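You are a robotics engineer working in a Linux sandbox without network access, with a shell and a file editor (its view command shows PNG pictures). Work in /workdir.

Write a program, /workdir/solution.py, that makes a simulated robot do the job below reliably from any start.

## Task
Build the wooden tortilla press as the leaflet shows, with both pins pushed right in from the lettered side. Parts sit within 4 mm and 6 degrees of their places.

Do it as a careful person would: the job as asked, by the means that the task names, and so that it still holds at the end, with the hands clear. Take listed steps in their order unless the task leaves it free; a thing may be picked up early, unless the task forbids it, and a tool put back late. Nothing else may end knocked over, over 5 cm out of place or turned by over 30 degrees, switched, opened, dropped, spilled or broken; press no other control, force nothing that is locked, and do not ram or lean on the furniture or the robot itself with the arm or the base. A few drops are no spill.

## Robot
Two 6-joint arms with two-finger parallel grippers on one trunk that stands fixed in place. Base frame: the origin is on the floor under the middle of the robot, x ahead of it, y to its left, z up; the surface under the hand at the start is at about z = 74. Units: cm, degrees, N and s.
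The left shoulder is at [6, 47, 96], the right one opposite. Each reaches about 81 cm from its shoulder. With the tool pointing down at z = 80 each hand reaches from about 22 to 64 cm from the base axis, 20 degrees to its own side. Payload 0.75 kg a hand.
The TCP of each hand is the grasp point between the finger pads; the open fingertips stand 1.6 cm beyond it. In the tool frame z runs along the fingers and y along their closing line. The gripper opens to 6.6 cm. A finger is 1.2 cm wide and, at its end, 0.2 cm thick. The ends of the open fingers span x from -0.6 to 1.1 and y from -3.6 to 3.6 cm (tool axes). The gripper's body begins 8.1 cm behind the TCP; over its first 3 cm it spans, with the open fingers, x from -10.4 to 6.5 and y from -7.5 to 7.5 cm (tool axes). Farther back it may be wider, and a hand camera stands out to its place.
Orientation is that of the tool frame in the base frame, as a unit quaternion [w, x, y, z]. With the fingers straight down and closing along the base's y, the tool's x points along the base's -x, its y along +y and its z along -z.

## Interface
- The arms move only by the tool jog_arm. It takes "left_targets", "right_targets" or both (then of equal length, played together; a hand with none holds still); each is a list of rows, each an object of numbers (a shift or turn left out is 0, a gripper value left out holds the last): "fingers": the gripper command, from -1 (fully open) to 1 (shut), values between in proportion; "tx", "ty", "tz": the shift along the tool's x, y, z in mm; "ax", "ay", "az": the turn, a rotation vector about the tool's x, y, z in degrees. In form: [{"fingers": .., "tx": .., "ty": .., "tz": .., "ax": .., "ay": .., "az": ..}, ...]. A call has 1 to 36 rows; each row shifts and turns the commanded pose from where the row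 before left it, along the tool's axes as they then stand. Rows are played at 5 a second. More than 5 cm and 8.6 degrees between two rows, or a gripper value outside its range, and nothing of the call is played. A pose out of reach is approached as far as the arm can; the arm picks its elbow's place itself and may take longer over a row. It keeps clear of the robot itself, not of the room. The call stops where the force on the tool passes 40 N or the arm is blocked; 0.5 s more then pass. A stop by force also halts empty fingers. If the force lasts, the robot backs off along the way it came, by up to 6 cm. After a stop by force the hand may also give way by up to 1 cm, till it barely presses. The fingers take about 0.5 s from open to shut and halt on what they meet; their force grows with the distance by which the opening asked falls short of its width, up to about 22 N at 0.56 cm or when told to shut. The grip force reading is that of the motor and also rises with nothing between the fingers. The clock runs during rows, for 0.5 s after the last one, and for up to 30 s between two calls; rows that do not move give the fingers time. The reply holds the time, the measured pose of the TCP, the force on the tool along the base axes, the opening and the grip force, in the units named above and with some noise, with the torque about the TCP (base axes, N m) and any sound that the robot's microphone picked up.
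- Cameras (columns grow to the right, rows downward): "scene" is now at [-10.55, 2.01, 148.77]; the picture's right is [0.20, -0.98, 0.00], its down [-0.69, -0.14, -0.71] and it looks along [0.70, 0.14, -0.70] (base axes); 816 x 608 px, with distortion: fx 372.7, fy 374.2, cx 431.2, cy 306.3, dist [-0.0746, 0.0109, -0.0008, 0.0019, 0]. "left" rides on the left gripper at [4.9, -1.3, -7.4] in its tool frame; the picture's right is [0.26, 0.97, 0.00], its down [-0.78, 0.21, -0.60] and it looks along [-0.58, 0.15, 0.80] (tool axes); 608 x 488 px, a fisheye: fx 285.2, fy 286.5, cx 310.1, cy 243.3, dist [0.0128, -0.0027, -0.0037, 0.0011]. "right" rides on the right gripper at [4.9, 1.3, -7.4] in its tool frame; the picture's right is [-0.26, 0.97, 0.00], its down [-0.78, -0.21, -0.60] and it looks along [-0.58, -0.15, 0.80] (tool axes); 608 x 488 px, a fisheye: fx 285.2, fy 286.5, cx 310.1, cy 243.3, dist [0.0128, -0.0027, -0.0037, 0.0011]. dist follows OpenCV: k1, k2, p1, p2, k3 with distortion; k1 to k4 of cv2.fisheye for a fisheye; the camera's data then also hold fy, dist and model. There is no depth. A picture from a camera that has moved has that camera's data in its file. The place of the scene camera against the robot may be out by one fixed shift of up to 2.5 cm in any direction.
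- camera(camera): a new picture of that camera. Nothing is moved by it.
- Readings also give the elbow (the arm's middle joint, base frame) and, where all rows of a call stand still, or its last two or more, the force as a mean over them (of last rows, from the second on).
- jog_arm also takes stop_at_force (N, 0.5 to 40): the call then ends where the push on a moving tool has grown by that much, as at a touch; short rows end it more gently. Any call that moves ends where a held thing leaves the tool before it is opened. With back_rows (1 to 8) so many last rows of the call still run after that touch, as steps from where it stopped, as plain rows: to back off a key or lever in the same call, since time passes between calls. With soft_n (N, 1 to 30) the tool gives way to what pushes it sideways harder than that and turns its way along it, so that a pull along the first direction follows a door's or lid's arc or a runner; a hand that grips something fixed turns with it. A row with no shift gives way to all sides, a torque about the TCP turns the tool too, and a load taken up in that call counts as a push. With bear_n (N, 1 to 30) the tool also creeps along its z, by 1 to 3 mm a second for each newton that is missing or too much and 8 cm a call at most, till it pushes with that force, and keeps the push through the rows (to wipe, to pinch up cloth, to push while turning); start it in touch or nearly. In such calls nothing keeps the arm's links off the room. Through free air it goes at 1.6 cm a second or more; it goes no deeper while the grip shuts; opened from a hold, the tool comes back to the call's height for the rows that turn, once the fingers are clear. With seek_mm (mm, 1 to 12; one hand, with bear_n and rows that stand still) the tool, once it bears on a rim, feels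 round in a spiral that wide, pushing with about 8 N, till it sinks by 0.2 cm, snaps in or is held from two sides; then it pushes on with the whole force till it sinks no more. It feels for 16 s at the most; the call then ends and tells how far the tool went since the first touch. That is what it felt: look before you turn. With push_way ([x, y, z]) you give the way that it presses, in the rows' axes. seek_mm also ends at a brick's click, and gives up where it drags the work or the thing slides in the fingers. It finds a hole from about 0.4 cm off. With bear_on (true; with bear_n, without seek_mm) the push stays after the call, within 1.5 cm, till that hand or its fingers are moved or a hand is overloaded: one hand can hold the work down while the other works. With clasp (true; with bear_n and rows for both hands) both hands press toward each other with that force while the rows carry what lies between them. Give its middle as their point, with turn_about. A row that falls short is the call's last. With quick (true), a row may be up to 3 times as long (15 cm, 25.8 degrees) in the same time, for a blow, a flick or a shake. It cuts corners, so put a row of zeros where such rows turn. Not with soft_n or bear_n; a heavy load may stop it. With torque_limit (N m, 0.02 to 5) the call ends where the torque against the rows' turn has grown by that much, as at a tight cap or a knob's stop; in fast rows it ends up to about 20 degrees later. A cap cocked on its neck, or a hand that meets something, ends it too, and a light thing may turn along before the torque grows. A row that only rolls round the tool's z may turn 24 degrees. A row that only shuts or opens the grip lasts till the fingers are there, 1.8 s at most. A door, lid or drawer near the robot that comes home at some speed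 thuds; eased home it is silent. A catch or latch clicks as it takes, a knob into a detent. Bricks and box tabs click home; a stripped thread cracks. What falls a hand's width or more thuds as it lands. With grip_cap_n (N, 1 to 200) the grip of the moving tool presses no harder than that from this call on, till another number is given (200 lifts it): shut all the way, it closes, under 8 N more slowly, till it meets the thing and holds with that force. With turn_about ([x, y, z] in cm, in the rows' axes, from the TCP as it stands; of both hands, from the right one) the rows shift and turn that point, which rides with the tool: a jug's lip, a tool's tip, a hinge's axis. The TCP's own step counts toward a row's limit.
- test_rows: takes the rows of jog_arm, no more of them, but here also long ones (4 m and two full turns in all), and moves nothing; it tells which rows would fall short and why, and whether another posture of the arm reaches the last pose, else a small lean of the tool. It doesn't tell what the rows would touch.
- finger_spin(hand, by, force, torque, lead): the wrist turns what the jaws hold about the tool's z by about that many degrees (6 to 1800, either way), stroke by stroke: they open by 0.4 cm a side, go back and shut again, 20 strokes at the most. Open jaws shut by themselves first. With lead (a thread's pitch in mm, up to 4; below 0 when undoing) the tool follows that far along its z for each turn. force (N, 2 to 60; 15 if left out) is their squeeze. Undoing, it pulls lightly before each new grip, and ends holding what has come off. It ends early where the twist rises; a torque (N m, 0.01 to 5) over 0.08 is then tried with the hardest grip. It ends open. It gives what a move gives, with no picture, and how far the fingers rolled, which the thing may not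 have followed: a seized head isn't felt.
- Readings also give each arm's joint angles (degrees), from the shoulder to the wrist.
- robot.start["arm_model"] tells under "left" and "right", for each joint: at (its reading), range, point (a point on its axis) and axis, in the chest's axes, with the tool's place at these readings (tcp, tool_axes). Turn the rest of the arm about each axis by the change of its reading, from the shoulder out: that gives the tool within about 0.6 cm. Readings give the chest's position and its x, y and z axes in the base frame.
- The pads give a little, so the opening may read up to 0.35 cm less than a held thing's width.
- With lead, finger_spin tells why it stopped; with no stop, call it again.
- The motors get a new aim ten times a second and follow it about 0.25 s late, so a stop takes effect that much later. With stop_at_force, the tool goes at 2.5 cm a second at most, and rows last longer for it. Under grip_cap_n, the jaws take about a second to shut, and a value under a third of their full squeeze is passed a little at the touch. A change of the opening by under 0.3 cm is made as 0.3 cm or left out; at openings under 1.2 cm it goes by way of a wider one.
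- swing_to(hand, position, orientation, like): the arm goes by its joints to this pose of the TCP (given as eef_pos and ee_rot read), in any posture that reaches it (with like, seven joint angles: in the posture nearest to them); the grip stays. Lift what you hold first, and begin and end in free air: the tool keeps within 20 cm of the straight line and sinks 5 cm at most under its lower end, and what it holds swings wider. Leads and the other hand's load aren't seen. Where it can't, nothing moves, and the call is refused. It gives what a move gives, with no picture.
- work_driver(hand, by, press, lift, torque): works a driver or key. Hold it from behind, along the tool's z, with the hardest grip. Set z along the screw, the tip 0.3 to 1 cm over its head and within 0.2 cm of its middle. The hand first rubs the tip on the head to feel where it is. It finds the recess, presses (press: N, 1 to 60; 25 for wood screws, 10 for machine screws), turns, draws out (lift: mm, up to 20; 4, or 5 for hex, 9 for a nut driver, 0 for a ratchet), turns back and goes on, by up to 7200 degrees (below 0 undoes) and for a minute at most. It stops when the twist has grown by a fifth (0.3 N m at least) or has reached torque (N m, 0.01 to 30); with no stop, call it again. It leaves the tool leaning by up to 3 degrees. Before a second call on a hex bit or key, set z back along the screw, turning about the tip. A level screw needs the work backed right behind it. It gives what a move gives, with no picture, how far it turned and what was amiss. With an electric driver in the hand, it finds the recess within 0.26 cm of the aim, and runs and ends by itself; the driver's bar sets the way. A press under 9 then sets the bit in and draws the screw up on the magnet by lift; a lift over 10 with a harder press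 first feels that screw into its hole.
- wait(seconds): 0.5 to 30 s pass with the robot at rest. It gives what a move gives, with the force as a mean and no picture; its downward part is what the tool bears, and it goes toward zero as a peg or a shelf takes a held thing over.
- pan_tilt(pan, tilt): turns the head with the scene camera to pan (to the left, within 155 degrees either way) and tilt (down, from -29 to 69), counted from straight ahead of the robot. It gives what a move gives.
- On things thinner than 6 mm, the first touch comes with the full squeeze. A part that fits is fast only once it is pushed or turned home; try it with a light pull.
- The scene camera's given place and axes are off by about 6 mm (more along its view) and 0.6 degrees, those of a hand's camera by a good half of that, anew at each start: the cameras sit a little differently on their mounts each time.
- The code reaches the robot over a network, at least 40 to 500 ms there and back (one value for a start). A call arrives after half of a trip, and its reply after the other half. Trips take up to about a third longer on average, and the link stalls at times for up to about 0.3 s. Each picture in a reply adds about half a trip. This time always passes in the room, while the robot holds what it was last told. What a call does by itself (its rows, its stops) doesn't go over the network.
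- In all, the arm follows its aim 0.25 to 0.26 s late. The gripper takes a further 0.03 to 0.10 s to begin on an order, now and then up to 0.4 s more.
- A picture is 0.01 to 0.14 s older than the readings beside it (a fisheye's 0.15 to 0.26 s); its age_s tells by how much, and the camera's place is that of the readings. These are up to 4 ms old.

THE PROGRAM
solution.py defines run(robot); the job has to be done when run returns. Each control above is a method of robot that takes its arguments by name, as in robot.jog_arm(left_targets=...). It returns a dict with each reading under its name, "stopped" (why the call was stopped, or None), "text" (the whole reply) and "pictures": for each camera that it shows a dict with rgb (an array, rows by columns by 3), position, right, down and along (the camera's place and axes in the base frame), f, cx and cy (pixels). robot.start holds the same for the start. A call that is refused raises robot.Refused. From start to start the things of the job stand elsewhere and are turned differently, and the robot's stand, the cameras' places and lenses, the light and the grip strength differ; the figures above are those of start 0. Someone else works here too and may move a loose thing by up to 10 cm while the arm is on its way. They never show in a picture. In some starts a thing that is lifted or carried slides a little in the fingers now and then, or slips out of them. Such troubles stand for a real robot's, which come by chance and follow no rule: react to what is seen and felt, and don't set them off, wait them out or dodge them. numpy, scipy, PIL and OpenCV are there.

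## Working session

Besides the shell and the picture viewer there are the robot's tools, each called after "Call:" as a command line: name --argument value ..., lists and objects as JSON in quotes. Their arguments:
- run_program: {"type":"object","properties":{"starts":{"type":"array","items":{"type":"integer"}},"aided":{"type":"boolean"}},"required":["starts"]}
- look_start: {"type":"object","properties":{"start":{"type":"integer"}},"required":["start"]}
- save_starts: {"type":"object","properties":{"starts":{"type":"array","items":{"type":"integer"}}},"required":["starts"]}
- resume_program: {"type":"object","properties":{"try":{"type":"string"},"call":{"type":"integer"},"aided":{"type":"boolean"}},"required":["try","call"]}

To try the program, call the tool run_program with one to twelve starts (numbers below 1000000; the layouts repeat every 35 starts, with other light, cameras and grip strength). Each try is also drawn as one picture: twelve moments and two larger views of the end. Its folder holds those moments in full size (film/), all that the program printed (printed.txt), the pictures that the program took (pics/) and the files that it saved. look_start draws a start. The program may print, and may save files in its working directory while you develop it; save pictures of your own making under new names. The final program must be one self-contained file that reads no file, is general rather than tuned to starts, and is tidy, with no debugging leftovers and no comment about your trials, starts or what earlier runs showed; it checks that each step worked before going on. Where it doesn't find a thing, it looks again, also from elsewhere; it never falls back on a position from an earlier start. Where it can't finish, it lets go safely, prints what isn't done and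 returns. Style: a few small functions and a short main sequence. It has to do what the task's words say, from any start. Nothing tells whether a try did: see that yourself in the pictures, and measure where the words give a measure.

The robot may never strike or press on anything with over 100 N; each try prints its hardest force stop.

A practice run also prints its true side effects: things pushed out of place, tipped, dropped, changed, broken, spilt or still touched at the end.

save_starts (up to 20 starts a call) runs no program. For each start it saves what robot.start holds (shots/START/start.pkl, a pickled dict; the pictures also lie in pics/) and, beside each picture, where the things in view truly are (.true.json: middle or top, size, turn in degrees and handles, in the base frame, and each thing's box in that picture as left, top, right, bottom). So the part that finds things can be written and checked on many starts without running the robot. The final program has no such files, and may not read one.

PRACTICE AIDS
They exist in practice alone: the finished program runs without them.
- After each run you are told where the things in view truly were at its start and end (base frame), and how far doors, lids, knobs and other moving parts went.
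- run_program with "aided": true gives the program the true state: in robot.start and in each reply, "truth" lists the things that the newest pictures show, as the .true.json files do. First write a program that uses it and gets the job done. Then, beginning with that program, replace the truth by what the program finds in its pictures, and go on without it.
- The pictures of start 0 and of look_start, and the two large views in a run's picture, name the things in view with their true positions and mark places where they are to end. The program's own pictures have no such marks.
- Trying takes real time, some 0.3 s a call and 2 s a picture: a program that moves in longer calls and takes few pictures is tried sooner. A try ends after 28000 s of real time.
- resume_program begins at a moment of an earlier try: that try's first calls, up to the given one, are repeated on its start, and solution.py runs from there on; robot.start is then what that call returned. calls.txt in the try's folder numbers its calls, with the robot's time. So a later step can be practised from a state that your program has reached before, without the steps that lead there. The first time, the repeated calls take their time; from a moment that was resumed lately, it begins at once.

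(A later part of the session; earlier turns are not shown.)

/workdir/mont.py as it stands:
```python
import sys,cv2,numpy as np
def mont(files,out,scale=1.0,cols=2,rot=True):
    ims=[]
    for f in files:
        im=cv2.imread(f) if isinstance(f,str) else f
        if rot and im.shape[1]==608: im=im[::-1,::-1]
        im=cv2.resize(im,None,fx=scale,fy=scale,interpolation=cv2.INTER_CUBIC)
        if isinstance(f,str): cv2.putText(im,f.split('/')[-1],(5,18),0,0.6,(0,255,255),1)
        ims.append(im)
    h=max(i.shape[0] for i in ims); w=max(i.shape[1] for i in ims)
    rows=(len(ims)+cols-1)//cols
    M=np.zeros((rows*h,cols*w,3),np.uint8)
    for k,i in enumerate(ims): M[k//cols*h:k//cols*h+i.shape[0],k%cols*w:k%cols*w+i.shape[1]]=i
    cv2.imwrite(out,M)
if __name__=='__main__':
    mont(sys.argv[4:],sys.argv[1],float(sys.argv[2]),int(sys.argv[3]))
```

```bash
cd /workdir && sed -n 1000,1450p solution.py
```

```text
        if "post" in kind:
            clear &= abs((put(self.tools, [(4.9, 0, -7.4)])[..., 0, :] - at[:3, 3]) @ self.out) > 3
        behind = {"plate": (1, 0, 0), "lever": (-1, 0, 0)}.get(kind, out)
        self.cost = np.where(clear, 1 - unit(np.cross(self.tools[..., :3, 1], (0, 0, -1))) @ behind, np.inf)

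    def place_cost(self, arm, site, some=np.s_[:, :], reliefs=()):
        """The cost of each way of putting the part in, with the base at the site."""
        return self.cost[some] + sum(effort(arm, site @ shift @ self.tools[some], MASS[self.kind], reliefs)
                                     for shift in (self.deepest, self.outside))

    def offset(self, point):
        """How far a point of the part is from its place, in the base's axes."""
        return (put(inv(self.part.carrier.pose()) @ self.part.pose(), [point]) - put(self.at, [point]))[0]

    def expect(self, offset, doubt):
        """Takes the part to be so far from its place; the farther out it is, the more play it has."""
        base, play = self.part.carrier, np.multiply(PLAY[self.kind], 1 + min(norm(offset), 3))
        self.part.settle(base.pose() @ pose(offset) @ self.at, play + np.r_[doubt, 0, 0, 0], base)

    def fault(self):
        """How far the part is from its place, as a share of the 0.4 cm and 6 degrees that are allowed."""
        T = inv(self.part.carrier.pose()) @ self.part.pose()
        axes = abs((T[:3, :3] * self.at[:3, :3]).sum(0))[:1 if self.kind == "pin" else 3]
        return max(norm(self.offset(self.part.shape.middle)) / 0.4, np.degrees(np.arccos(min(*axes, 1))) / 6)

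    def wants_push(self):
        """Whether a post or pin stands out, or a bar lies out of line; a small fault is not pursued for ever."""
        shift = self.offset(self.part.shape.middle)
        off = norm(shift[:2]) - 0.05 if self.kind in DRAGS else shift @ self.out + 0.08 * (self.kind == "pin")
        return off > 0.2 and (self.pushes_left > 0 or self.fault() > 2)

    def run_in(self):
        """The room that the part needs on its way in, in the base's frame."""
        corners = put(self.at, SHAPES[self.kind].corners)
        return np.vstack([corners, put(self.outside, corners)])


def make_seats():
    """The leaflet's steps; the pins come from the lettered side, which is the base's -y."""
    posts = [(f"{kind} {n}", kind, -end, pose((9.8 * end, y, 1.2)), (end, 0, 0), [3.8], [])
             for kind, end in (("short post", -1), ("tall post", 1)) for n, y in ((1, 3.15), (2, -3.15))]
    pins = [(f"pin {n}", "pin", -1, pose((x, -4.25, z), (0, 0, 90)), (0, -1, 0), [9.3, 7], meets)
            for n, x, z, meets in ((1, -9.8, 6.5, [1, 4, 0]), (2, 9.8, 9.3, [3, 6, 2]))]
    plate = "plate", "plate", 1, pose((0, 0, 2.8)), (0, 0, 1), [8.5, 5.7, 3.5], [0, 1, 2, 3]
    lever = "lever", "lever", -1, pose((-1.55, 0, 8.0)), (0, 0, 1), [3.3], [2, 3]
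    seats = []
    for step in *posts, plate, pins[0], lever, pins[1]:
        seats.append(Seat(*step, seats))
    return seats


def pick_cost(world, arm, thing, poses, holds, reliefs=None):
    """The cost of lifting a thing at these poses, for each of its alike poses and each hold."""
    tools = poses[..., None, None, :, :] @ ALIKE[thing.kind][:, None] @ holds
    opening, reliefs = width_in(LIFTS[thing.kind][-1], thing.kind) + 2, reliefs or world.reliefs(thing)
    return sum(effort(arm, shift @ tools, MASS[thing.kind], reliefs, opening) for shift in pose([(0, 0, 0), (0, 0, 4)]))


def choose(world, thing, seat):
    """The cheapest way to bring a thing to a seat: cost, arm, grasp, and the tool's last pose on the base."""
    ways, fixed = [], world.fixed_reliefs(thing)
    for arm in world.arms:
        pick = pick_cost(world, arm, thing, thing.pose(), LIFTS[thing.kind])
        place = seat.place_cost(arm, world.base.pose(), reliefs=fixed)
        hold = (pick.min(0) + place.min(0)).argmin()
        grasp = ALIKE[thing.kind][pick[:, hold].argmin()] @ LIFTS[thing.kind][hold]
        ways.append((pick[:, hold].min() + place[:, hold].min(), arm, grasp, seat.tools[place[:, hold].argmin(), hold]))
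    return min(ways, key=lambda way: way[0])


def readiness(world, thing, poses):
    """For each pose of a part, the cost of bringing it to its seat; out of reach, it grows with the distance."""
    seat = next(s for s in world.seats if s.kind == thing.kind and s.part is None)
    cost, fixed = np.full(len(poses), 20.0), world.fixed_reliefs(thing)
    for arm in world.arms:
        place = seat.place_cost(arm, world.site, reliefs=fixed).min(0)
        good = np.flatnonzero(place < place.min() + 1)
        if len(good):
            some = good[np.linspace(0, len(good) - 1, min(len(good), 8)).round().astype(int)]
            direct = (pick_cost(world, arm, thing, poses, LIFTS[thing.kind][some]).min(1) + place[some]).min(1)
            later = 6 + place.min() + 0.08 * norm(poses[:, :2, 3] - (45, 40 * arm.side), axis=1)
            cost = np.min([cost, direct, later], 0)
    return cost


def hemmed_in(world, thing):
    """Whether the press, once it stands, would make it hard for both hands to lift a pin or post."""
    press = [put(world.site @ shift @ seat.at, piece) for shift in pose(grid([-1, 1], [-1, 1], [0.5]))
             for seat in world.seats if seat.kind != "pin" for piece in SHAPES[seat.kind].pieces]
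    reliefs = [Relief(press + pieces_of(t for t in world.known() if t is not thing), 0.25)]
    return all(pick_cost(world, arm, thing, thing.pose(), LIFTS[thing.kind], reliefs).min() > 5 for arm in world.arms)


def site_cost(world, poses):
    """For each pose of the base, the cost of the steps that remain; its lettered side had best face the robot."""
    seats, fixed = [seat for seat in world.seats if seat.part is None], world.fixed_reliefs()
    cost = np.max([crowding(poses, seat.run_in(), fixed) for seat in seats], 0) + 3 * (1 - poses[:, 0, 1])
    for seat in sorted(seats, key=lambda s: s.kind != "plate"):
        ok, usable = np.isfinite(cost), (seat.cost < 1.5) & (np.arange(seat.cost.shape[1]) % len(LEANS) % 2 == 0)
        costs = []
        for arm in world.arms:
            ways = seat.place_cost(arm, poses[ok, None], usable, fixed[:seat.kind == "pin"])
            for pin in world.loose("pin")[:seat.kind == "pin"]:
                picks = pick_cost(world, arm, pin, pin.pose(), LIFTS["pin"]).min(0)
                ways += picks[np.nonzero(usable)[1]].clip(0, min(picks.min() + 1.5, 5))
            detour = 0 if arm.side == seat.side else HAND_OVER[seat.kind] * poses[ok, 0, 3] / 40
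            costs.append(ways.min(1, initial=np.inf) + detour)
        cost[ok] += np.minimum(*costs) * (0.5 if "post" in seat.kind else 1)
    return cost


def footprint(thing):
    """Points a little above the table that cover what the thing stands on."""
    low, high = thing.shape.corners.min(0), thing.shape.corners.max(0)
    return grid(*(np.linspace(a, b, int((b - a) / 2.5) + 2) for a, b in zip(low[:2], high[:2])), [0.5])


def spots_round(thing):
    """A grid of shifts and turns of a thing on the table, with its present pose in the middle."""
    T, shifts = thing.pose(), np.arange(-28, 29, 2)
    steps = grid(shifts, shifts, np.arange(-195, 196, 15))
    return on_table(*(steps + (T[0, 3], T[1, 3], heading(T))).T).reshape(29, 29, 27, 4, 4)


def covers(poses, points, pieces, margin):
    return Relief(pieces, margin).gap(poses, points) < 0


def stands_safely(world, thing, poses):
    """Whether a thing's middle part is well inside the table's edges."""
    points = put(poses, 0.4 * footprint(thing))[..., :2]
    return ((points > world.table[0] + 2.5) & (points < world.table[1] - 2.5)).all((-1, -2))


def rest_cost(world, thing, poses, keep_out):
    """The cost of leaving a thing at each of these poses."""
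    points, hard = footprint(thing), pieces_of(world.obstacles(thing))
    ok = stands_safely(world, thing, poses) & ~covers(poses, points, hard, 1) & ~covers(poses, points, keep_out, 2)
    cost = np.full(ok.shape, np.inf)
    cost[ok] = site_cost(world, poses[ok]) if thing is world.base else readiness(world, thing, poses[ok])
    cost[ok] += 0.5 * covers(poses[ok], points, hard, 3)
    return cost + (0 if thing is world.base else covers(poses, points, world.work_room(2.5), 0.5))


STEP_COST = 0.03 * norm(grid(*[[-1, 0, 1]] * 3) * (1, 1, 1.5), axis=1).reshape(3, 3, 3)


def spread(total, cost):
    """The least costs of reaching each node of a grid, from initial costs and the cost of passing a node."""
    for _ in range(80):
        before, total = total, np.minimum(total, grey_erosion(total, structure=-STEP_COST, mode="nearest") + cost)
        if (total == before).all():
            break
    return total


def trace_back(total, node):
    route, padded = [node], np.pad(total, 1, constant_values=np.inf)
    while total[node] > 0:
        near = padded[tuple(slice(i, i + 3) for i in node)] + np.where(STEP_COST > 0, STEP_COST, np.inf)
        node = tuple(np.add(node, np.unravel_index(near.argmin(), near.shape)) - 1)
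        route.append(node)
    return route[::-1]


def passing_cost(world, thing, spots):
    """The cost of sliding a thing through each pose; lighter parts can be cleared away first."""
    points, hard = footprint(thing), world.obstacles(thing)
    cost = np.where(stands_safely(world, thing, spots), 0.0, 3)
    cost += 4 * covers(spots, points, pieces_of(hard), 0.25) + 0.5 * covers(spots, points, pieces_of(hard), 1.5)
    for other in world.loose():
        if other is not thing and other not in hard:
            cost += (0.05 if "post" in other.kind else 0.25) * covers(spots, points, other.pieces(), 1.5)
    return cost


def cost_to_go(rest, passing, left, right):
    """For each spot, the least cost of staying or of being dragged on; the arms take turns where both can hold."""
    for holding in left, right, left:
        rest = np.minimum(rest, 0.7 + 0.3 * holding + spread(rest + 0.1 * holding, passing + 0.03 * holding))
    return rest


def plan_drag(world, thing, keep_out):
    """The next drag toward the best spot for a thing: arm, grasp and route. Empty if no drag is worth while."""
    spots, here, holds = spots_round(thing), (14, 14, 13), DRAGS[thing.kind]
    rest, passing = rest_cost(world, thing, spots, keep_out), passing_cost(world, thing, spots)
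    safe = np.maximum(rest, uniform_filter(np.minimum(rest, rest.min() + 2), 3))
    if rest[here] < safe.min() + 1:
        return ()
    hard = [world.relief(0.5, *(t for t in world.loose() if t not in world.obstacles(thing)))]
    holdings = np.array([[effort(arm, spots @ hold, 0, hard, 5.5) for hold in holds] for arm in world.arms])
    onward, start, best = cost_to_go(safe, passing, *holdings.min(1)), np.full(rest.shape, np.inf), (np.inf,)
    if rest[here] <= onward[here] + 0.3:
        return ()
    start[here], crowded = 0, crowding(thing.pose() @ holds, hand_points(5.5), world.reliefs(thing)).clip(0, 3)
    for arm, holding in zip(world.arms, holdings):
        first = holding[(..., *here)] + crowded
        for i in np.argsort(first)[:min(8, np.isfinite(first).sum())]:
            spin = np.where(np.isfinite(holding[i]), arm.joints(spots @ holds[i])[..., 5], 0)
            total = spread(start, np.where(morphological_gradient(spin, 3) > 200, np.inf, passing + 0.03 * holding[i]))
            total_on = np.where(onward < onward[here] - 0.15, total + onward + 0.3 * first[i], np.inf)
            if total_on.min() < best[0]:
                end = np.unravel_index(total_on.argmin(), total.shape)
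                best = total_on.min(), arm, holds[i], np.array([spots[node] for node in trace_back(total, end)])
    if thing is world.base:
        world.site = spots[np.unravel_index((safe + spread(start, passing)).argmin(), rest.shape)]
    return best[1:]


def ways_to_lift(world, thing):
    """The handiest grasps on a small part, with cost and arm; if need be, a standing post is taken a little askew."""
    if thing.carrier:
        return [(0, thing.carrier, inv(thing.pose()) @ thing.carrier.pose())]
    holds, ways = (RAISES if thing.fallen() else LIFTS)[thing.kind], []
    for turns in ([0], [-20, 20])[:1 + ("post" in thing.kind and not thing.fallen())]:
        turned = (about("z", turns)[:, None] @ holds).reshape(-1, 4, 4)
        every = (ALIKE[thing.kind][:, None] @ turned).reshape(-1, 4, 4)
        for arm in world.arms:
            costs = pick_cost(world, arm, thing, thing.pose(), turned).ravel()
            ways += [(costs[i], arm, every[i]) for i in np.argsort(costs)[:14] if np.isfinite(costs[i])]
        if ways:
            break
    return ways


def awkwardness(world, part, room):
    """A key for choosing among like parts: one that can be lifted, is easy to put in, or stands in the room needed."""
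    T = part.pose()
    cost = readiness(world, part, T[None])[0] - 2 * covers(T, footprint(part), room, 1.25)
    return not ways_to_lift(world, part), cost


def squaring(grasp):
    """The turn that brings a face of the thing square to the fingers: they turn a post so, and a pin is round."""
    closing = grasp[:3, 1]
    face = np.eye(3)[abs(closing[:2]).argmax()]
    axis = np.cross(face * np.sign(face @ closing), closing)
    return pose(turn=unit(axis) * np.degrees(np.arcsin(norm(axis))))


def lying_cost(world, post, poses):
    """For each pose of a fallen post, the cost of standing it up from there later on."""
    picks = np.min([pick_cost(world, arm, post, poses, RAISES[post.kind][:4]) for arm in world.arms], (0, 2, 3))
    free = world.relief(3, post).gap(poses, grid([0], [0], np.linspace(0, post.shape.top, 5))) > 0
    return np.where(free & stands_safely(world, post, poses @ pose(post.shape.middle)), 13 + picks, np.inf)


def plan_hop(world, thing, keep_out=()):
    """The best way to lift a small part to another spot: cost, arm, grasp and that spot."""
    places = spots_round(thing)[::2, ::2, 1:-2:2].reshape(-1, 4, 4)
    spots = places @ RESTS[thing.kind][thing.kind == "pin"]
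    rest = rest_cost(world, thing, spots, [*keep_out, *pieces_of(t for t in world.loose() if t is not thing)])
    if thing.fallen() and not thing.carrier:
        turned = places @ inv(flat(thing.pose())) @ thing.pose()
        spots, rest = np.vstack([spots, turned]), np.r_[rest, lying_cost(world, thing, turned)]
    rest += 0.01 * norm(spots[:, :3, 3] - thing.pose()[:3, 3], axis=1)
    best, reliefs = (np.inf, None, None, None), world.reliefs(thing)
    for pick, arm, grasp in ways_to_lift(world, thing):
        cost = rest + 0.5 * pick + effort(arm, spots @ inv(squaring(grasp)) @ grasp, MASS[thing.kind], reliefs, 4.5)
        if cost.min() < best[0]:
            best = cost.min(), arm, grasp, spots[cost.argmin()]
    return best


def vantage(arm, points, azimuth, busy=()):
    """A tool pose from which the camera sees these points, clear of the other hand at its busy poses."""
    turn, height, distance, aside = grid(np.arange(0, 360, 15), [20, 35, 50], [21, 26, 32], [20, 32]).T
    eyes = pose(points.mean(0)) @ about("z", turn + 180) @ about("y", height) @ pose(np.outer(distance, (-1, 0, 0)))
    tools = eyes @ about("y", aside - 90) @ DOWN @ pose(-arm.mount[:3, 3])
    joints, other = arm.joints(tools), arm.other()
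    cost = arm.cost(joints) + 1 - np.cos(np.radians(turn - azimuth)) + 0.05 * distance + 0.01 * abs(height - 35)
    cost[arm.world.relief(2).gap(tools, hand_points(OPEN)) < 2] = np.inf
    solids = [(t.shape, t.pose()) for t in arm.world.known()] + [s for T in busy for s in other.solids(T)]
    taken, best = other.outside(other.joints(np.array([other.pose(), *busy]))), np.flatnonzero(np.isfinite(cost))
    for i in best:
        hidden = [shape.hides((inv(T) @ eyes[i])[:3, 3], put(inv(T), points)) for shape, T in solids]
        gap = clearance(arm.outside(joints[i]), taken)
        cost[i] += 4 * np.any(hidden, 0).mean() + (np.inf if gap < 3.5 else 0.1 * max(8 - gap, 0))
    for i in best[np.argsort(cost[best])]:
        if np.isfinite(cost[i]) and arm.route(tools[i])[1] > 3:
            return tools[i]
    return None


def fingertips(points, ways, leans, rolls=(0,), spins=(0,)):
    """Tool poses that put the shut fingers' ends at these points, leaning along the ways and rolled about them."""
    lean, roll, spin = grid(leans, rolls, spins).T
    slants = about("x", roll) @ about("y", -lean) @ about("z", spin) @ DOWN @ pose((-0.4, 0, -1.58))
    return ((pose(points) @ about("z", bearing(ways)))[..., None, :, :] @ slants).reshape(-1, 4, 4)


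def cheapest_shove(world, thing, strokes):
    """Of each arm's first and last tool poses for shoving a thing: the best arm, first and last, if any."""
    best, reliefs = (np.inf,), world.reliefs(thing)
    for arm, (first, last) in zip(world.arms, strokes):
        cost = effort(arm, first, 0, reliefs, 0) + effort(arm, last, 0, reliefs, 0)
        if cost.min() < best[0]:
            best = cost.min(), arm, first[cost.argmin()], last[cost.argmin()]
    return best[1:]


def plan_rake(world, thing):
    """How to hook shut fingers over the far edge of a bar that is out of reach, and pull it nearer."""
    top, ends = (5.2, (-9, 4)) if thing.kind == "plate" else (2.4, (-11, 11))
    points = put(thing.pose(), grid(np.linspace(*ends, 12), [0], [top - 1.1]))
    across, strokes = thing.pose()[:3, 1], []
    for arm in world.arms:
        outward = unit((points - (6, 47 * arm.side, 0)) * (1, 1, 0))
        tips = points + 3.2 * np.sign(outward @ across)[:, None] * across
        strokes.append([fingertips(tips - pull * outward, outward, np.r_[25:50:5] - pull) for pull in (0, 7)])
    return cheapest_shove(world, thing, strokes)


def plan_nudge(world, thing):
    """How to shove a thing into the open; a lever is pushed across its top, which topples it from its side."""
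    T, (close, wide) = thing.pose(), (world.relief(margin, thing) for margin in (0, 3))
    points, middle = put(T, thing.shape.points), put(T, [thing.shape.middle])[0]
    ways = about("z", range(0, 360, 20))[:, :3, 0]
    paths = pose(np.multiply.outer([2, 4, 6, 8], ways))
    blocked = close.gap(paths, points).min(0) < min(close.gap(np.eye(4), points), 0) - 0.6
    cost = (wide.height(put(paths, points)) > TABLE).mean((0, 2)) + 3 * blocked
    cost += 0.01 * cdist((middle + 8 * ways)[:, :2], [(40, 30), (40, -30)]).min(1)
    cost += 3 * ~stands_safely(world, thing, paths[-1] @ T) + abs(ways @ T[:3, 0]) * (thing.kind == "lever")
    for way in ways[np.argsort(cost)[:(cost < 3).sum()]]:
        aside = abs(np.cross(points - middle, way)[:, 2]).clip(0.4)
        tip = points[(points @ (way - (0, 0, 0.2)) + 3 * aside).argmin()] - 1.5 * way
        tip[2] = max(tip[2] - 0.8, close.height(tip) + 0.6)
        stroke = [fingertips(tip + far * way, way, [0, 15, 30], [-25, 0, 25], [0, 180]) for far in (0, 9)]
        if plan := cheapest_shove(world, thing, [stroke] * 2):
            return plan
    return ()


def after_poke(seat):
    """The offset that is left after one push, which is kept short in case that the part jams."""
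    ahead = seat.offset(POKES[seat.kind]) @ seat.out
    return seat.out * ahead / 2 * (ahead > 3.8)


def plan_poke(world, seat):
    """How to push a part toward home with shut fingers: a post or pin along its way in, a bar back into line."""
    point, base = np.array(POKES[seat.kind]), world.base.pose()
    offset, way, beyond = seat.offset(point), -seat.out, 0.2 if seat.kind == "pin" else 0.5
    if seat.kind in DRAGS:
        axis = abs(seat.offset(seat.part.shape.middle)[:2]).argmax()
        way, beyond = -np.sign(offset[axis]) * np.eye(3)[axis], 0.05
    depth = 0.05 * seat.part.shape.inside(point - np.outer(np.arange(0, 20, 0.05), way @ seat.at[:3, :3])).sum()
    face = put(seat.at, [point])[0] - (depth + 0.4) * way
    ends = face + offset - 0.8 * way, face + after_poke(seat) + beyond * way
    leans = [12, 20, 30, 40]["post" in seat.kind:]
    stroke = [base @ fingertips(end, way, leans, [-25, 0, 25], [0, 180]) for end in ends]
    return cheapest_shove(world, seat.part, [stroke] * 2)


# ---------------------------------------------------------------- looking

def check(view, thing, enough=0.7):
    """Measures a thing on the table; it is lost if it isn't near its place. If it showed faintly, less will do next."""
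    world, doubts = view.world, [lying(0.1, 0.4), lying(1, 4), lying(1, 40)][:2 + ("post" in thing.kind)]
    doubts += [ANYHOW] * thing.dropped
    shows = view.measure(thing, *doubts, enough=min(enough, 0.57) if thing.faint else enough)
    thing.lost, thing.faint = not shows or mistaken(view, thing, thing.pose()), not shows and thing.misses == 0
    if thing is world.base and not thing.lost:
        world.lettered = np.clip(world.lettered + lettering(view), -1.5, 1.5)


def see(view, thing, enough=0.7):
    if thing.carrier:
        return see_press([view])
    check(view, thing, enough)
    if thing.lost:
        view.world.doubt_head()
        raise Trouble(f"the {thing.kind} is not where it was")


def see_held(view, arm):
    """Measures the load in the hand, which may have slid; False if it should show well but doesn't."""
    freedom = (1, 0.2, 1, 1, 1, 0.2) if arm.load.kind == "pin" else np.ones(6)
    still, shifted, slid = np.multiply(freedom, [(0.04, 0.02, 0.04, 0.2, 0.5, 0.2), (0.5, 0.1, 0.5, 2, 8, 2),
                                                 (1, 0.1, 1.5, 2, 8, 2)])
    if view.edges_seen(arm.load).mean() > 0.4:
        return view.measure(arm.load, still, shifted, enough=0.62) or view.measure(arm.load, slid)
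    view.measure(arm.load, still, enough=0.62)
    return True


def see_press(views):
    """Measures the base and the parts in it, beginning with what shows best; gives those that it saw."""
    base, seen = views[0].world.base, []
    shifts, slide = (lying(0.07, 0.3), lying(1, 4), lying(3, 12)), (0, 1.5, 0, 0, 0, 0)
    sights = [(view.edges_seen(t).sum(), view, t) for view in views for t in (base, *view.world.seated())]
    sights.sort(key=lambda sight: -sight[0])
    for edges, view, thing in sights:
        doubts = () if seen else shifts[:3 if edges > 80 else 1]
        if edges > 25 and (view.measure(thing, *doubts, enough=0.65, moved=base)
                           or thing.kind == "pin" and view.measure(thing, slide, enough=0.75)):
            seen.append(thing)
    if not seen and sights[0][0] > 80:
        base.lost = True
        raise Trouble("the base is not where it was")
    return seen


def go_and_see(arm, points, azimuth, busy=()):
    """Takes the camera to where it sees these points, if there is such a place."""
    T = vantage(arm, points, azimuth, busy)
    if T is not None:
        arm.grip(OPEN)
        arm.travel(T)
    return T is not None


def views_round(world, points, azimuths):
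    """Views of some points on the base, from each hand in turn."""
    for arm in world.arms:
        arm.other().park()
        for azimuth in azimuths:
            if go_and_see(arm, put(world.base.pose(), points), azimuth * arm.side):
                yield arm.look()


def views_of_table(world):
    """Views from the head, then from the hands."""
    yield world.look(0)
    for arm, azimuth in itertools.product(world.arms, (180, 90)):
        for y in 10, 35:
            if go_and_see(arm, grid([32, 52], arm.side * (y + np.array([-10, 10])), [TABLE + 9]), arm.side * azimuth):
                yield arm.look()
        arm.park()
    yield from map(world.look, (25, -25))


def take_stock(view, enough):
    """Checks the things on the table that are in view, and searches for those that are lost."""
    world = view.world
    for thing in world.known():
        if thing.carrier is None and thing.kind != "leaflet" and view.edges_seen(thing).mean() > 0.45:
            check(view, thing, 0.65)
    for thing in world.things:
        if thing.lost:
            for other in world.known():
                view.picture.blank(other.shape, inv(view.eye()) @ other.pose())
            find(view, thing, enough)


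def survey(world):
    """Makes sure where all things are."""
    for enough in 0.8, 0.65:
        for view in views_of_table(world):
            take_stock(view, enough)
```

```bash
cd /workdir && sed -n 1450,1900p solution.py
```

```text
            take_stock(view, enough)
            if not any(thing.lost for thing in world.things):
                return
    raise Trouble("can't find: " + ", ".join(thing.kind for thing in world.things if thing.lost))


def seek_stray(world, seat):
    """Searches the table for a part that keeps failing to show in its seat; if it is there, the seat is empty."""
    stray, seat.part.misses = Thing(world.belief, seat.kind), 0
    stray.drop(seat.part.pose())
    world.things.append(stray)
    try:
        survey(world)
    finally:
        world.things.remove(stray if stray.lost else seat.part)
        seat.part = seat.part if stray.lost else None


def get_bearings(world):
    """Each hand looks at the base from three sides, which tells the errors of its arm and the lettered side."""
    for view in views_round(world, grid([-11, 0, 11], [-8.7, 8.7], [1.5, 3]), (180, 130, 70)):
        see(view, world.base)
        for thing in world.known():
            if thing.kind not in ("base", "leaflet") and view.edges_seen(thing).mean() > 0.7:
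                check(view, thing)
    world.site = world.base.pose()


def inspect(world):
    """Measures anew how all the parts sit in the press."""
    for part in world.seated():
        part.loosen(PLAY[part.kind])
    for view in views_round(world, grid([-12, 12], [-6.7, 4.5], [4, 9]), (170, 100)):
        see_press([view])
    world.inspected = True


# ---------------------------------------------------------------- handling

def take_hold(arm, thing, grasp):
    width, planned = width_in(grasp, thing.kind), thing.pose()
    arm.other().park()
    arm.grip(OPEN)
    arm.travel(raised(planned @ grasp, 6))
    see(arm.look(), thing)
    change = six(inv(planned) @ thing.pose())
    if norm(change[:3]) > 1.5 or norm(change[3:]) > 12:
        arm.world.doubt_head()
        raise Trouble(f"the {thing.kind} lies otherwise than it seemed")
    arm.slide(raised(thing.pose() @ grasp, 3.5))
    see(arm.look(), thing, 0.62)
    arm.grip(width + (1.4 if thing.kind == "base" else 2))
    arm.reach(raised(thing.pose() @ grasp, 3.2), 0.2)
    arm.reach(thing.pose() @ grasp, 0.15, tries=3)
    arm.grip(0)
    if not width - 0.5 < arm.opening < width + 0.3:
        raise Trouble(f"the fingers missed the {thing.kind}")


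def pick(arm, thing, grasp):
    take_hold(arm, thing, grasp)
    arm.origin = thing.pose() @ squaring(grasp)
    thing.settle(arm.origin, (0.2, 0.15, 0.2, 1, 2, 1.5), arm, (0, 0, 0))
    arm.bear(thing)
    arm.slide(raised(arm.pose(), 3.5), speed=1.2)
    if not see_held(arm.look(), arm):
        raise Trouble(f"the {thing.kind} is not in the hand as it should be")
    if norm(arm.belief.x[thing.block][:3]) > 1.3:
        set_down(arm, arm.origin)
        raise Trouble(f"the {thing.kind} slid in the fingers")


def release(arm):
    arm.grip(min(arm.opening + 1.2, OPEN))
    arm.slide(raised(arm.pose(), 4.5), speed=1.2)


def let_go(arm, T, doubt, carrier=None):
    """Stops bearing and pushing, opens and withdraws; the thing is expected to stay at T."""
    arm.load.settle(T, doubt, carrier)
    arm.bear(None)
    arm.slide(arm.pose(), free=False)
    release(arm)


def carry_to(arm, T):
    """The tool pose that puts the held thing at T."""
    return T @ inv(arm.load.pose()) @ arm.pose()


def set_down(arm, spot):
    """Lowers the load onto a spot; where the hand does not get down, the load stands already."""
    thing = arm.load
    arm.travel(carry_to(arm, raised(spot, 2.5)))
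    see_held(arm.look(), arm)
    arm.reach(carry_to(arm, raised(spot, 1)), 0.2, tries=3)
    if thing.pose()[2, 3] < spot[2, 3] + 1.6:
        arm.slide(carry_to(arm, raised(spot, -0.2)), speed=0.4, free=False)
    let_go(arm, spot, lying(0.3, 2))
    check(arm.look(), thing)


def hop(world, thing, keep_out=(), limit=np.inf):
    """Lifts a small part to a better spot, if there is one that costs less than the limit."""
    cost, arm, grasp, spot = plan_hop(world, thing, keep_out)
    if cost < limit:
        pick(arm, thing, grasp)
        set_down(arm, spot)
    elif limit == np.inf:
        nudge(world, thing)
        raise Trouble(f"the {thing.kind} could not be lifted where it lay")
    return cost < limit


def haul(arm, thing, grasp, poses):
    """Slides a thing that the hand holds through these poses; False if it doesn't follow."""
    arm.slide(*raised(poses @ grasp, 0.15), free=False)
    thing.settle(flat(arm.pose() @ inv(grasp)), lying(0.4, 4), pivot=(*arm.pose()[:2, 3], TABLE))
    see(arm.look(), thing, 0.6)
    slip = six(inv(thing.pose() @ grasp) @ arm.pose())
    return norm(slip[:3]) < 1.5 and norm(slip[3:]) < 12


def drag(arm, thing, grasp, route):
    """Slides a thing along a route, a stretch at a time, and at last by as much as it lags behind."""
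    take_hold(arm, thing, grasp)
    steps = six(inv(route[:-1]) @ route[1:])
    route = np.vstack([route[1:-1] @ pose6((steps[1:] - steps[:-1]) / 4), route[-1:]])
    if all(haul(arm, thing, grasp, route[start:start + 4]) for start in range(0, len(route), 4)):
        beyond = route[-1:] @ inv(thing.pose()) @ route[-1]
        if strain(arm.joints(beyond[0] @ grasp)) < 1.5:
            haul(arm, thing, grasp, beyond)
    arm.slide(thing.pose() @ grasp, free=False)
    release(arm)
    thing.settle(flat(thing.pose()), lying(0.5, 2))
    see(arm.look(), thing)


def shove(thing, arm, first, last, rise=0.0):
    """Pushes a thing with shut fingers, in short rising taps so that it can right itself in between."""
    reference = thing.carrier or thing
    before = reference.pose()
    arm.other().park()
    arm.grip(OPEN)
    arm.travel(raised(first, 5))
    see(arm.look(), thing)
    arm.grip(0)
    first, last = reference.pose() @ inv(before) @ np.array([first, last])
    arm.reach(raised(first, 2), 0.2)
    arm.reach(first, 0.15, tries=2, free=False)
    taps, back = between(first, last), pose(0.7 * unit((first - last)[:3, 3]) - (0, 0, rise))
    for start, end in zip([first, *back @ taps], taps):
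        arm.slide(start, end, speed=0.5, free=False)
    arm.slide(back @ last, raised(back @ last, 5), free=False)
    arm.grip(OPEN)


def rake(world, thing):
    """Pulls the plate or the lever nearer, if it can't be gripped where it lies."""
    plan = thing.kind in DRAGS and plan_rake(world, thing)
    if not plan:
        raise Trouble(f"the {thing.kind} is out of reach")
    arm, first, last = plan
    shove(thing, arm, first, last)
    thing.settle(pose(0.4 * (last - first)[:3, 3]) @ thing.pose(), lying(2, 15))
    see(arm.look(), thing)


def nudge(world, thing):
    """Shoves a thing into the open if it can; either way, the thing is then searched for anew."""
    if plan := plan_nudge(world, thing):
        shove(thing, *plan, rise=0.5 * (thing.kind == "lever"))
        thing.drop(pose(0.7 * (plan[2] - plan[1])[:3, 3]) @ thing.pose())
    else:
        thing.lost, thing.misses = True, 100


def make_room(world, room, *without):
    """Moves one of the lighter parts that stand in these clouds of points; False if none does."""
    for thing in sorted(world.loose(), key=lambda t: world.RANK[t.kind]):
        top = TABLE + thing.shape.top + 1.5
        low = [points[points[:, 2] < top] for points in room if points[:, 2].min() < top]
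        movable = thing not in without and thing not in world.obstacles(without[0])
        if movable and covers(thing.pose(), footprint(thing), low, 1.25):
            return (relocate if thing.slides() else hop)(world, thing, low)
    return False


def relocate(world, thing, keep_out=()):
    """Makes one move toward the spot that suits a big part best; False if no drag helps."""
    plan = plan_drag(world, thing, keep_out)
    if not plan:
        return False
    arm, grasp, route = plan
    if not make_room(world, [*put(route, thing.shape.corners), *put(route @ grasp, hand_points(5))], thing):
        drag(arm, thing, grasp, route)
    return True


def withdraw(world):
    """Puts back what a hand still holds and parks both hands, the idle one first."""
    for arm in sorted(world.arms, key=lambda a: (a.load is not None, a.time)):
        if arm.holds():
            spot = plan_hop(world, arm.load)[3] if "post" in arm.load.kind or arm.load.dropped else None
            set_down(arm, arm.origin if spot is None else spot)
        if arm.load:
            arm.load.drop(arm.load.pose())
            arm.bear(None)
        if arm.shut:
            release(arm)
        arm.park()


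# ---------------------------------------------------------------- putting a part in

class Insertion:
    """A held part on its way into its seat. Distances count from home along the way out."""
    NOSES = {"plate": [HOLES["plate"], (8, 0, 0)], "lever": [HOLES["lever"]], "pin": [(9.3, 0, 0)]}
    NUDGES = np.array([(0, 0, 0), (0.2, 0, 0), (-0.2, 0, 0), (0, 0, 0.2), (0, 0, -0.2), (0.35, 0, 0), (-0.35, 0, 0)])
    RISES = np.outer([0, -1.5, 1.5, -3, -1.5, 3, 0], (0, 0, 1))
    STAYS_FROM = {"short post": 1.9, "tall post": 1.9, "plate": 0.8, "lever": 0.8, "pin": 6.7}

    def __init__(self, arm, seat, tool, grasp):
        self.arm, self.seat, self.base = arm, seat, arm.world.base
        self.planned, self.home, self.goal = tool, tool, tool @ inv(grasp) @ squaring(grasp)
        self.noses, self.nudge = np.array(self.NOSES.get(seat.kind, [(0, 0, 0.8)])), np.zeros(3)
        self.lift, self.watched = 0.05 * ("post" in seat.kind), False

    def target(self, distance):
        """Where the part should be at this distance, in line with the holes that it meets as they stand."""
        offset = sum(seat.offset(HOLES[seat.kind]) for seat in self.seat.meets[:2]) * np.array([0.5, 0.5, 0])
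        return self.base.pose() @ pose(distance * self.seat.out + offset + (0, 0, self.lift)) @ self.goal

    def miss(self):
        """How far the part still is from home, and how far its nose is beside its way."""
        off = (put(self.arm.load.pose(), self.noses) - put(self.target(0), self.noses)) @ self.base.pose()[:3, :3]
        return (off @ self.seat.out).max(), norm(np.cross(off[0], self.seat.out))

    def needed(self):
        """The tool's pose on the base that puts the part home, as the part is held now."""
        return inv(self.base.pose()) @ carry_to(self.arm, self.target(0))

    def shift(self, distance, aside=0.0):
        return pose(distance * self.seat.out + self.nudge + (0, aside, 0))

    def call_watcher(self):
        """Brings the other hand's camera to where it sees the part meet the posts."""
        arm, gate = self.arm, self.seat.gates[0]
        busy = [carry_to(arm, self.target(distance)) for distance in (0, gate / 2, gate + 3)]
        posts = [seat.part for seat in self.seat.meets if "post" in seat.kind]
        tops = [put(post.pose(), grid([-1.7, 1.7], [-1.2, 1.2], [post.shape.top - 1])) for post in posts]
        noses = put(self.target(gate), self.noses[0] + grid(*[[-2.1, 2.1]] * 3))
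        azimuth = heading(self.base.pose()) + (-50 if arm.side > 0 else 210)
        self.watched = go_and_see(arm.other(), np.vstack([*tops, noses]), azimuth, [*busy, raised(busy[0], 4.5)])

    def views(self):
        return [arm.look() for arm in (self.arm, self.arm.other())[:1 + self.watched]]

    def look(self):
        """Measures the press and the part. The hand sees a pin end-on, so the watcher judges that one."""
        views, pin = self.views(), self.seat.kind == "pin"
        see_press(views)
        if not any(see_held(view, self.arm) for view in (views[::-1] if pin else views[:1])):
            raise Trouble(f"the {self.seat.kind} is not in the hand as it should be")
        if self.watched and not pin:
            views[1].measure(self.arm.load, enough=0.62)

    def line_up(self, distance, free):
        """Brings the part in line with its way; from then on the hand keeps to that line."""
        for attempt in range(5):
            ahead, beside = self.miss()
            if norm(six(inv(self.planned) @ self.needed())[3:]) > 15:
                raise Trouble(f"the {self.seat.kind} has turned in the fingers")
            if beside < 0.07 + 0.02 * attempt and distance - 0.2 < ahead < distance + 0.6:
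                break
            nose = put(inv(self.arm.pose()) @ self.arm.load.pose(), self.noses)[0]
            T = carry_to(self.arm, self.target(np.clip(ahead, distance, distance + 0.2)))
            self.arm.reach(T, 0.09, nose, 4, free)
            self.look()
        self.home = self.needed()

    def move(self, *shifts):
        """Takes the hand through these shifts from home, and tells how far out the part then is."""
        self.arm.slide(*(self.base.pose() @ shift @ self.home for shift in shifts), speed=0.5, free=False)
        for seat in self.seat.meets:
            seat.part.jog()
        self.look()
        return self.miss()[0]

    def push(self, distance):
        """Moves the part on to this distance in short steps; where it catches, backs off and gives False."""
        ahead = self.miss()[0]
        steps = np.linspace(ahead, distance, int(abs(ahead - distance) / 1.7) + 2)
        if all(self.move(self.shift(a), self.shift(b)) < b + 0.45 for a, b in zip(steps, steps[1:])):
            return True
        ahead = self.move(self.shift(self.miss()[0] + 0.7))
        hand = (inv(self.base.pose()) @ self.arm.pose() - self.home)[:3, 3] @ self.seat.out
        self.home = pose((hand - ahead) * self.seat.out) @ self.home
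        return False

    def edge_in(self, gate, side):
        """Leads one edge of the canted part into a narrow gap, presses it to that side and straightens it."""
        edge = pose(put(self.goal, self.noses)[0] - 1.5 * self.seat.out + (0, 1.8 * side, 0))
        cant = edge @ pose(turn=13 * np.cross(self.seat.out, (0, side, 0))) @ inv(edge)
        steps = [self.shift(gate + d, side * aside) @ cant for d, aside in ((0.4, -0.3), (-0.45, -0.3), (-0.45, 0.2))]
        self.move(*steps, self.shift(gate - 0.55, 0.2 * side))

    def pass_gate(self, gate):
        """Moves the part into an opening, in another way each time that it catches."""
        first, narrow = gate == self.seat.gates[0], self.seat.kind != "pin" and gate < 5
        for attempt, self.nudge in enumerate(self.lift * self.RISES if narrow else self.NUDGES):
            if first or self.seat.kind == "plate":
                self.line_up(gate + 0.4, first)
            if narrow and attempt % 3:
                self.edge_in(gate, (-1) ** attempt)
            if self.push(gate - 1):
                return
        raise Trouble(f"{self.seat.name} does not go in")

    def push_home(self):
        """Goes the rest of the way; a post ends at the outer wall of its slot, which leaves most room between."""
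        for self.nudge in self.lift * self.RISES[[0, 3, 2]]:
            if self.push(0.8):
                break
        else:
            raise Trouble(f"{self.seat.name} sticks")
        for beyond in 0.1, 0.25, 0.4, 0.6:
            if self.move(self.shift(-beyond)) < 0.12:
                break
        if self.lift:
            self.move(self.shift(-beyond, 0.05 * self.seat.at[1, 3]))

    def leave(self):
        """Lets go of the part in its seat, and sees how it sits."""
        seat, part, self.lift = self.seat, self.arm.load, 0
        ahead = 0 if seat.kind in DRAGS else max(self.miss()[0], 0)
        seat.part, seat.pushes_left = part, 8 if seat.kind == "pin" else 4
        let_go(self.arm, self.target(ahead), np.multiply(PLAY[part.kind], 1 + min(ahead, 3)), self.base)
        for other in seat.meets:
            other.part.jog()
        see_press(self.views())

    def run(self):
        """Goes through all openings, or backs out. A pin is left half way, since it jams easily while it is held."""
        arm, seat = self.arm, self.seat
        arm.travel(carry_to(arm, self.target(seat.gates[0] + 1.6)))
        if seat.meets:
            self.call_watcher()
        self.look()
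        try:
            for gate in seat.gates:
                self.pass_gate(gate)
            if seat.kind != "pin":
                self.push_home()
        except Trouble as trouble:
            ahead, held = self.miss()[0], arm.holds()
            if ahead > (self.STAYS_FROM[seat.kind] if held else seat.gates[-1] - 0.3):
                if held:
                    arm.slide(self.base.pose() @ self.shift(seat.gates[0] + 1.5) @ self.home, speed=0.7, free=False)
                raise
            print(trouble)
        self.leave()


def assemble(world, seat):
    """Makes one move toward filling a seat: brings its part within reach, clears the way, or puts the part in."""
    base = world.base.pose()
    for part in [] if world.seated() else world.loose("short post") + world.loose("tall post") + world.loose("pin"):
        if hemmed_in(world, part) and hop(world, part, world.work_room(7), 9):
            return
    room = [put(base, seat.run_in())]
    thing = min(world.loose(seat.kind), key=lambda part: awkwardness(world, part, room))
    cost, arm, grasp, tool = choose(world, thing, seat)
    if relocate(world, thing) if thing.slides() else cost > 1.5 and hop(world, thing, room, cost - 0.7):
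        return
    if not np.isfinite(cost):
        return rake(world, thing)
    room.append(np.vstack([put(base @ shift @ tool, hand_points(5)) for shift in (np.eye(4), seat.outside)]))
    if not make_room(world, room, world.base, thing):
        pick(arm, thing, grasp)
        Insertion(arm, seat, tool, grasp).run()


def poke(world, seat):
    """Pushes a part that isn't yet in its place, and sees how far it went. A pin's drooping head is lifted along."""
    if seat.pushes_left == 0:
        raise Trouble(f"{seat.name} does not go home")
    seat.pushes_left -= 1
    plan, before, after = plan_poke(world, seat), seat.offset(POKES[seat.kind]), after_poke(seat)
    if not plan:
        return
    world.inspected = False
    shove(seat.part, *plan, rise=0.085 * norm(before) * (seat.kind == "pin"))
    for other in seat.meets:
        other.part.jog()
    seat.expect(0.35 * before + 0.65 * after, 0.35 * abs(before - after))
    if seat.part not in see_press([plan[0].look()]):
        seat.expect(before, 0.55 * abs(before - after))
        inspect(world)


def place_base(world):
    """Makes one move toward the best site for the empty base; False once it is there with its lettered side known."""
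    if world.lettered < 0:
        world.base.anchor, world.lettered = world.base.anchor @ about("z", 180), -world.lettered
    if relocate(world, world.base):
        return True
    if world.lettered < 0.45:
        world.site = None
        raise Trouble("can't tell the lettered side")
    return False


def next_step(world):
    """Does what comes next; False if nothing is left to do."""
    survey(world)
    fallen = [thing for thing in world.loose() if thing.fallen()]
    doubted = [seat for seat in world.seats if seat.part and seat.part.misses > 40]
    seat = next((seat for seat in world.seats if seat.part is None or seat.wants_push()), None)
    if world.site is None:
        get_bearings(world)
    elif doubted:
        seek_stray(world, doubted[0])
    elif fallen:
        hop(world, fallen[0])
    elif seat and (world.seated() or not place_base(world)):
        world.site = world.base.pose()
        (poke if seat.part else assemble)(world, seat)
    elif not seat and not world.inspected:
        inspect(world)
    else:
        return seat is not None
    return True


def run(robot):
    world = World(robot)
    troubles = []
    for steps_left in range(80, -1, -1):
        try:
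            withdraw(world)
            hopeless = steps_left < 3 or len(troubles) > 15 or any(troubles.count(t) > 4 for t in troubles)
            if hopeless or not next_step(world):
                break
        except (Trouble, robot.Refused) as trouble:
            print(trouble)
            arm = max(world.arms, key=lambda a: a.time)
            arm.shunned.append((arm.q, troubles.count(str(trouble))))
            troubles.append(str(trouble))
    left = [seat.name for seat in world.seats if seat.part is None or seat.fault() > 1]
    print("Not done: " + ", ".join(left) if left else "The press is built.")
```

```bash
cd /workdir && sed -n 168,192p runs/045_start243/calls.txt | cut -c1-420; python3 mont.py tmp/m243.png 1 2 runs/045_start243/pics/175_left.png runs/045_start243/pics/177_left.png runs/045_start243/pics/189_scene.png runs/045_start243/pics/192_left.png; ls runs/045_start243/pics | tr '\n' ' '
```

```text
168 393.7 s camera
169 395.2 s jog_arm
170 396.2 s jog_arm
171 397.3 s jog_arm
172 398.4 s jog_arm
173 398.6 s camera
174 399.9 s jog_arm
175 400.9 s jog_arm
176 402.0 s jog_arm
177 403.1 s jog_arm
178 403.3 s camera
179 404.5 s jog_arm
180 405.6 s jog_arm
181 406.7 s jog_arm
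182 407.8 s jog_arm
183 408.0 s camera
184 409.2 s jog_arm
185 410.3 s jog_arm
186 411.4 s jog_arm
187 412.4 s jog_arm
188 412.6 s camera
189 414.7 s jog_arm
190 414.9 s camera
191 416.8 s jog_arm
192 417.0 s camera
000_left.json 000_left.png 000_right.json 000_right.png 000_scene.json 000_scene.png 008_scene.json 008_scene.png 013_left.json 013_left.png 017_left.json 017_left.png 020_left.json 020_left.png 026_right.json 026_right.png 030_right.json 030_right.png 034_right.json 034_right.png 038_scene.json 038_scene.png 043_right.json 043_right.png 045_right.json 045_right.png 053_right.json 053_right.png 055_right.json 055_right.png 064_right.json 064_right.png 068_scene.json 068_scene.png 072_left.json 072_left.png 074_left.json 074_left.png 082_left.json 082_left.png 086_left.json 086_left.png 093_left.json 093_left.png 097_scene.json 097_scene.png 101_left.json 101_left.png 103_left.json 103_left.png 112_left.json 112_left.png 118_scene.json 118_scene.png 122_right.json 122_right.png 124_right.json 124_right.png 133_right.json 133_right.png 135_right.json 135_right.png 142_right.json 142_right.png 145_scene.json 145_scene.png 149_right.json 149_right.png 151_right.json 151_right.png 160_right.json 160_right.png 162_right.json 162_right.png 164_right.json 164_right.png 168_right.json 168_right.png 172_scene.json 172_scene.png 175_left.json 175_left.png 177_left.json 177_left.png 189_scene.json 189_scene.png 192_left.json 192_left.png 194_left.json 194_left.png 201_left.json 201_left.png 203_left.json 203_left.png 208_left.json 208_left.png 213_left.json 213_left.png 219_left.json 219_left.png 224_left.json 224_left.png 226_left.json 226_left.png 228_left.json 228_left.png 230_left.json 230_left.png 232_left.json 232_left.png 234_left.json 234_left.png 239_left.json 239_left.png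 242_scene.json 242_scene.png 245_left.json 245_left.png 247_left.json 247_left.png 254_left.json 254_left.png 257_left.json 257_left.png 262_left.json 262_left.png 264_left.json 264_left.png 266_left.json 266_left.png 268_left.json 268_left.png 270_left.json 270_left.png 272_left.json 272_left.png 276_left.json 276_left.png 280_scene.json 280_scene.png 284_right.json 284_right.png 286_right.json 286_right.png 293_right.json 293_right.png 296_right.json 296_right.png 301_right.json 301_right.png 303_right.json 303_right.png 305_right.json 305_right.png 307_right.json 307_right.png 309_right.json 309_right.png 311_right.json 311_right.png 315_right.json 315_right.png 320_scene.json 320_scene.png 323_right.json 323_right.png 325_right.json 325_right.png 331_right.json 331_right.png 335_right.json 335_right.png 338_right.json 338_right.png 340_right.json 340_right.png 342_right.json 342_right.png 346_right.json 346_right.png 348_right.json 348_right.png 350_right.json 350_right.png 352_right.json 352_right.png 354_right.json 354_right.png 357_right.json 357_right.png 359_right.json 359_right.png 363_right.json 363_right.png 366_scene.json 366_scene.png 369_left.json 369_left.png 371_left.json 371_left.png 378_left.json 378_left.png 382_left.json 382_left.png 383_right.json 383_right.png 389_left.json 389_left.png 390_right.json 390_right.png 395_left.json 395_left.png 396_right.json 396_right.png 398_left.json 398_left.png 399_right.json 399_right.png 401_left.json 401_left.png 402_right.json 402_right.png 405_left.json 405_left.png 406_right.json 406_right.png 408_left.json 408_left.png 409_right.json 409_right.png 411_left.json 411_left.png 412_right.json 412_right.png 417_left.json 417_left.png 418_right.json 418_right.png 420_left.json 420_left.png 421_right.json 421_right.png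 423_left.json 423_left.png 424_right.json 424_right.png 430_left.json 430_left.png 431_right.json 431_right.png 433_left.json 433_left.png 434_right.json 434_right.png 436_left.json 436_left.png 437_right.json 437_right.png 439_left.json 439_left.png 440_right.json 440_right.png 442_left.json 442_left.png 443_right.json 443_right.png 445_left.json 445_left.png 446_right.json 446_right.png 450_left.json 450_left.png 451_right.json 451_right.png 456_scene.json 456_scene.png 459_right.json 459_right.png 461_right.json 461_right.png 468_right.json 468_right.png 472_right.json 472_right.png 473_left.json 473_left.png 478_right.json 478_right.png 479_left.json 479_left.png 485_right.json 485_right.png 486_left.json 486_left.png 488_right.json 488_right.png 489_left.json 489_left.png 491_right.json 491_right.png 492_left.json 492_left.png 494_right.json 494_right.png 495_left.json 495_left.png 498_right.json 498_right.png 499_left.json 499_left.png 501_right.json 501_right.png 502_left.json 502_left.png 504_right.json 504_right.png 505_left.json 505_left.png 510_right.json 510_right.png 511_left.json 511_left.png 513_right.json 513_right.png 514_left.json 514_left.png 516_right.json 516_right.png 517_left.json 517_left.png 519_right.json 519_right.png 520_left.json 520_left.png 525_right.json 525_right.png 526_left.json 526_left.png 528_right.json 528_right.png 529_left.json 529_left.png 531_right.json 531_right.png 533_left.json 533_left.png 535_right.json 535_right.png 536_left.json 536_left.png 540_right.json 540_right.png 541_left.json 541_left.png 545_scene.json 545_scene.png 548_left.json 548_left.png 561_left.json 561_left.png 564_scene.json 564_scene.png 567_left.json 567_left.png 577_left.json 577_left.png 580_scene.json 580_scene.png 583_right.json 583_right.png 585_right.json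 585_right.png 591_right.json 591_right.png 595_right.json 595_right.png 596_left.json 596_left.png 600_right.json 600_right.png 601_left.json 601_left.png 603_right.json 603_right.png 604_left.json 604_left.png 606_right.json 606_right.png 607_left.json 607_left.png 609_right.json 609_right.png 610_left.json 610_left.png 612_right.json 612_right.png 613_left.json 613_left.png 616_right.json 616_right.png 617_left.json 617_left.png 621_right.json 621_right.png 622_left.json 622_left.png 626_scene.json 626_scene.png 629_right.json 629_right.png 631_right.json 631_right.png 640_right.json 640_right.png 644_right.json 644_right.png 645_left.json 645_left.png 648_right.json 648_right.png 649_left.json 649_left.png 651_right.json 651_right.png 652_left.json 652_left.png 654_right.json 654_right.png 655_left.json 655_left.png 657_right.json 657_right.png 658_left.json 658_left.png 662_right.json 662_right.png 663_left.json 663_left.png 668_scene.json 668_scene.png 671_right.json 671_right.png 683_right.json 683_right.png 686_scene.json 686_scene.png 689_right.json 689_right.png 700_right.json 700_right.png 703_scene.json 703_scene.png 707_left.json 707_left.png 716_left.json 716_left.png 720_scene.json 720_scene.png 724_right.json 724_right.png 736_right.json 736_right.png 740_scene.json 740_scene.png 743_left.json 743_left.png 746_left.json 746_left.png 750_right.json 750_right.png 753_right.json 753_right.png 756_scene.json 756_scene.png 
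```

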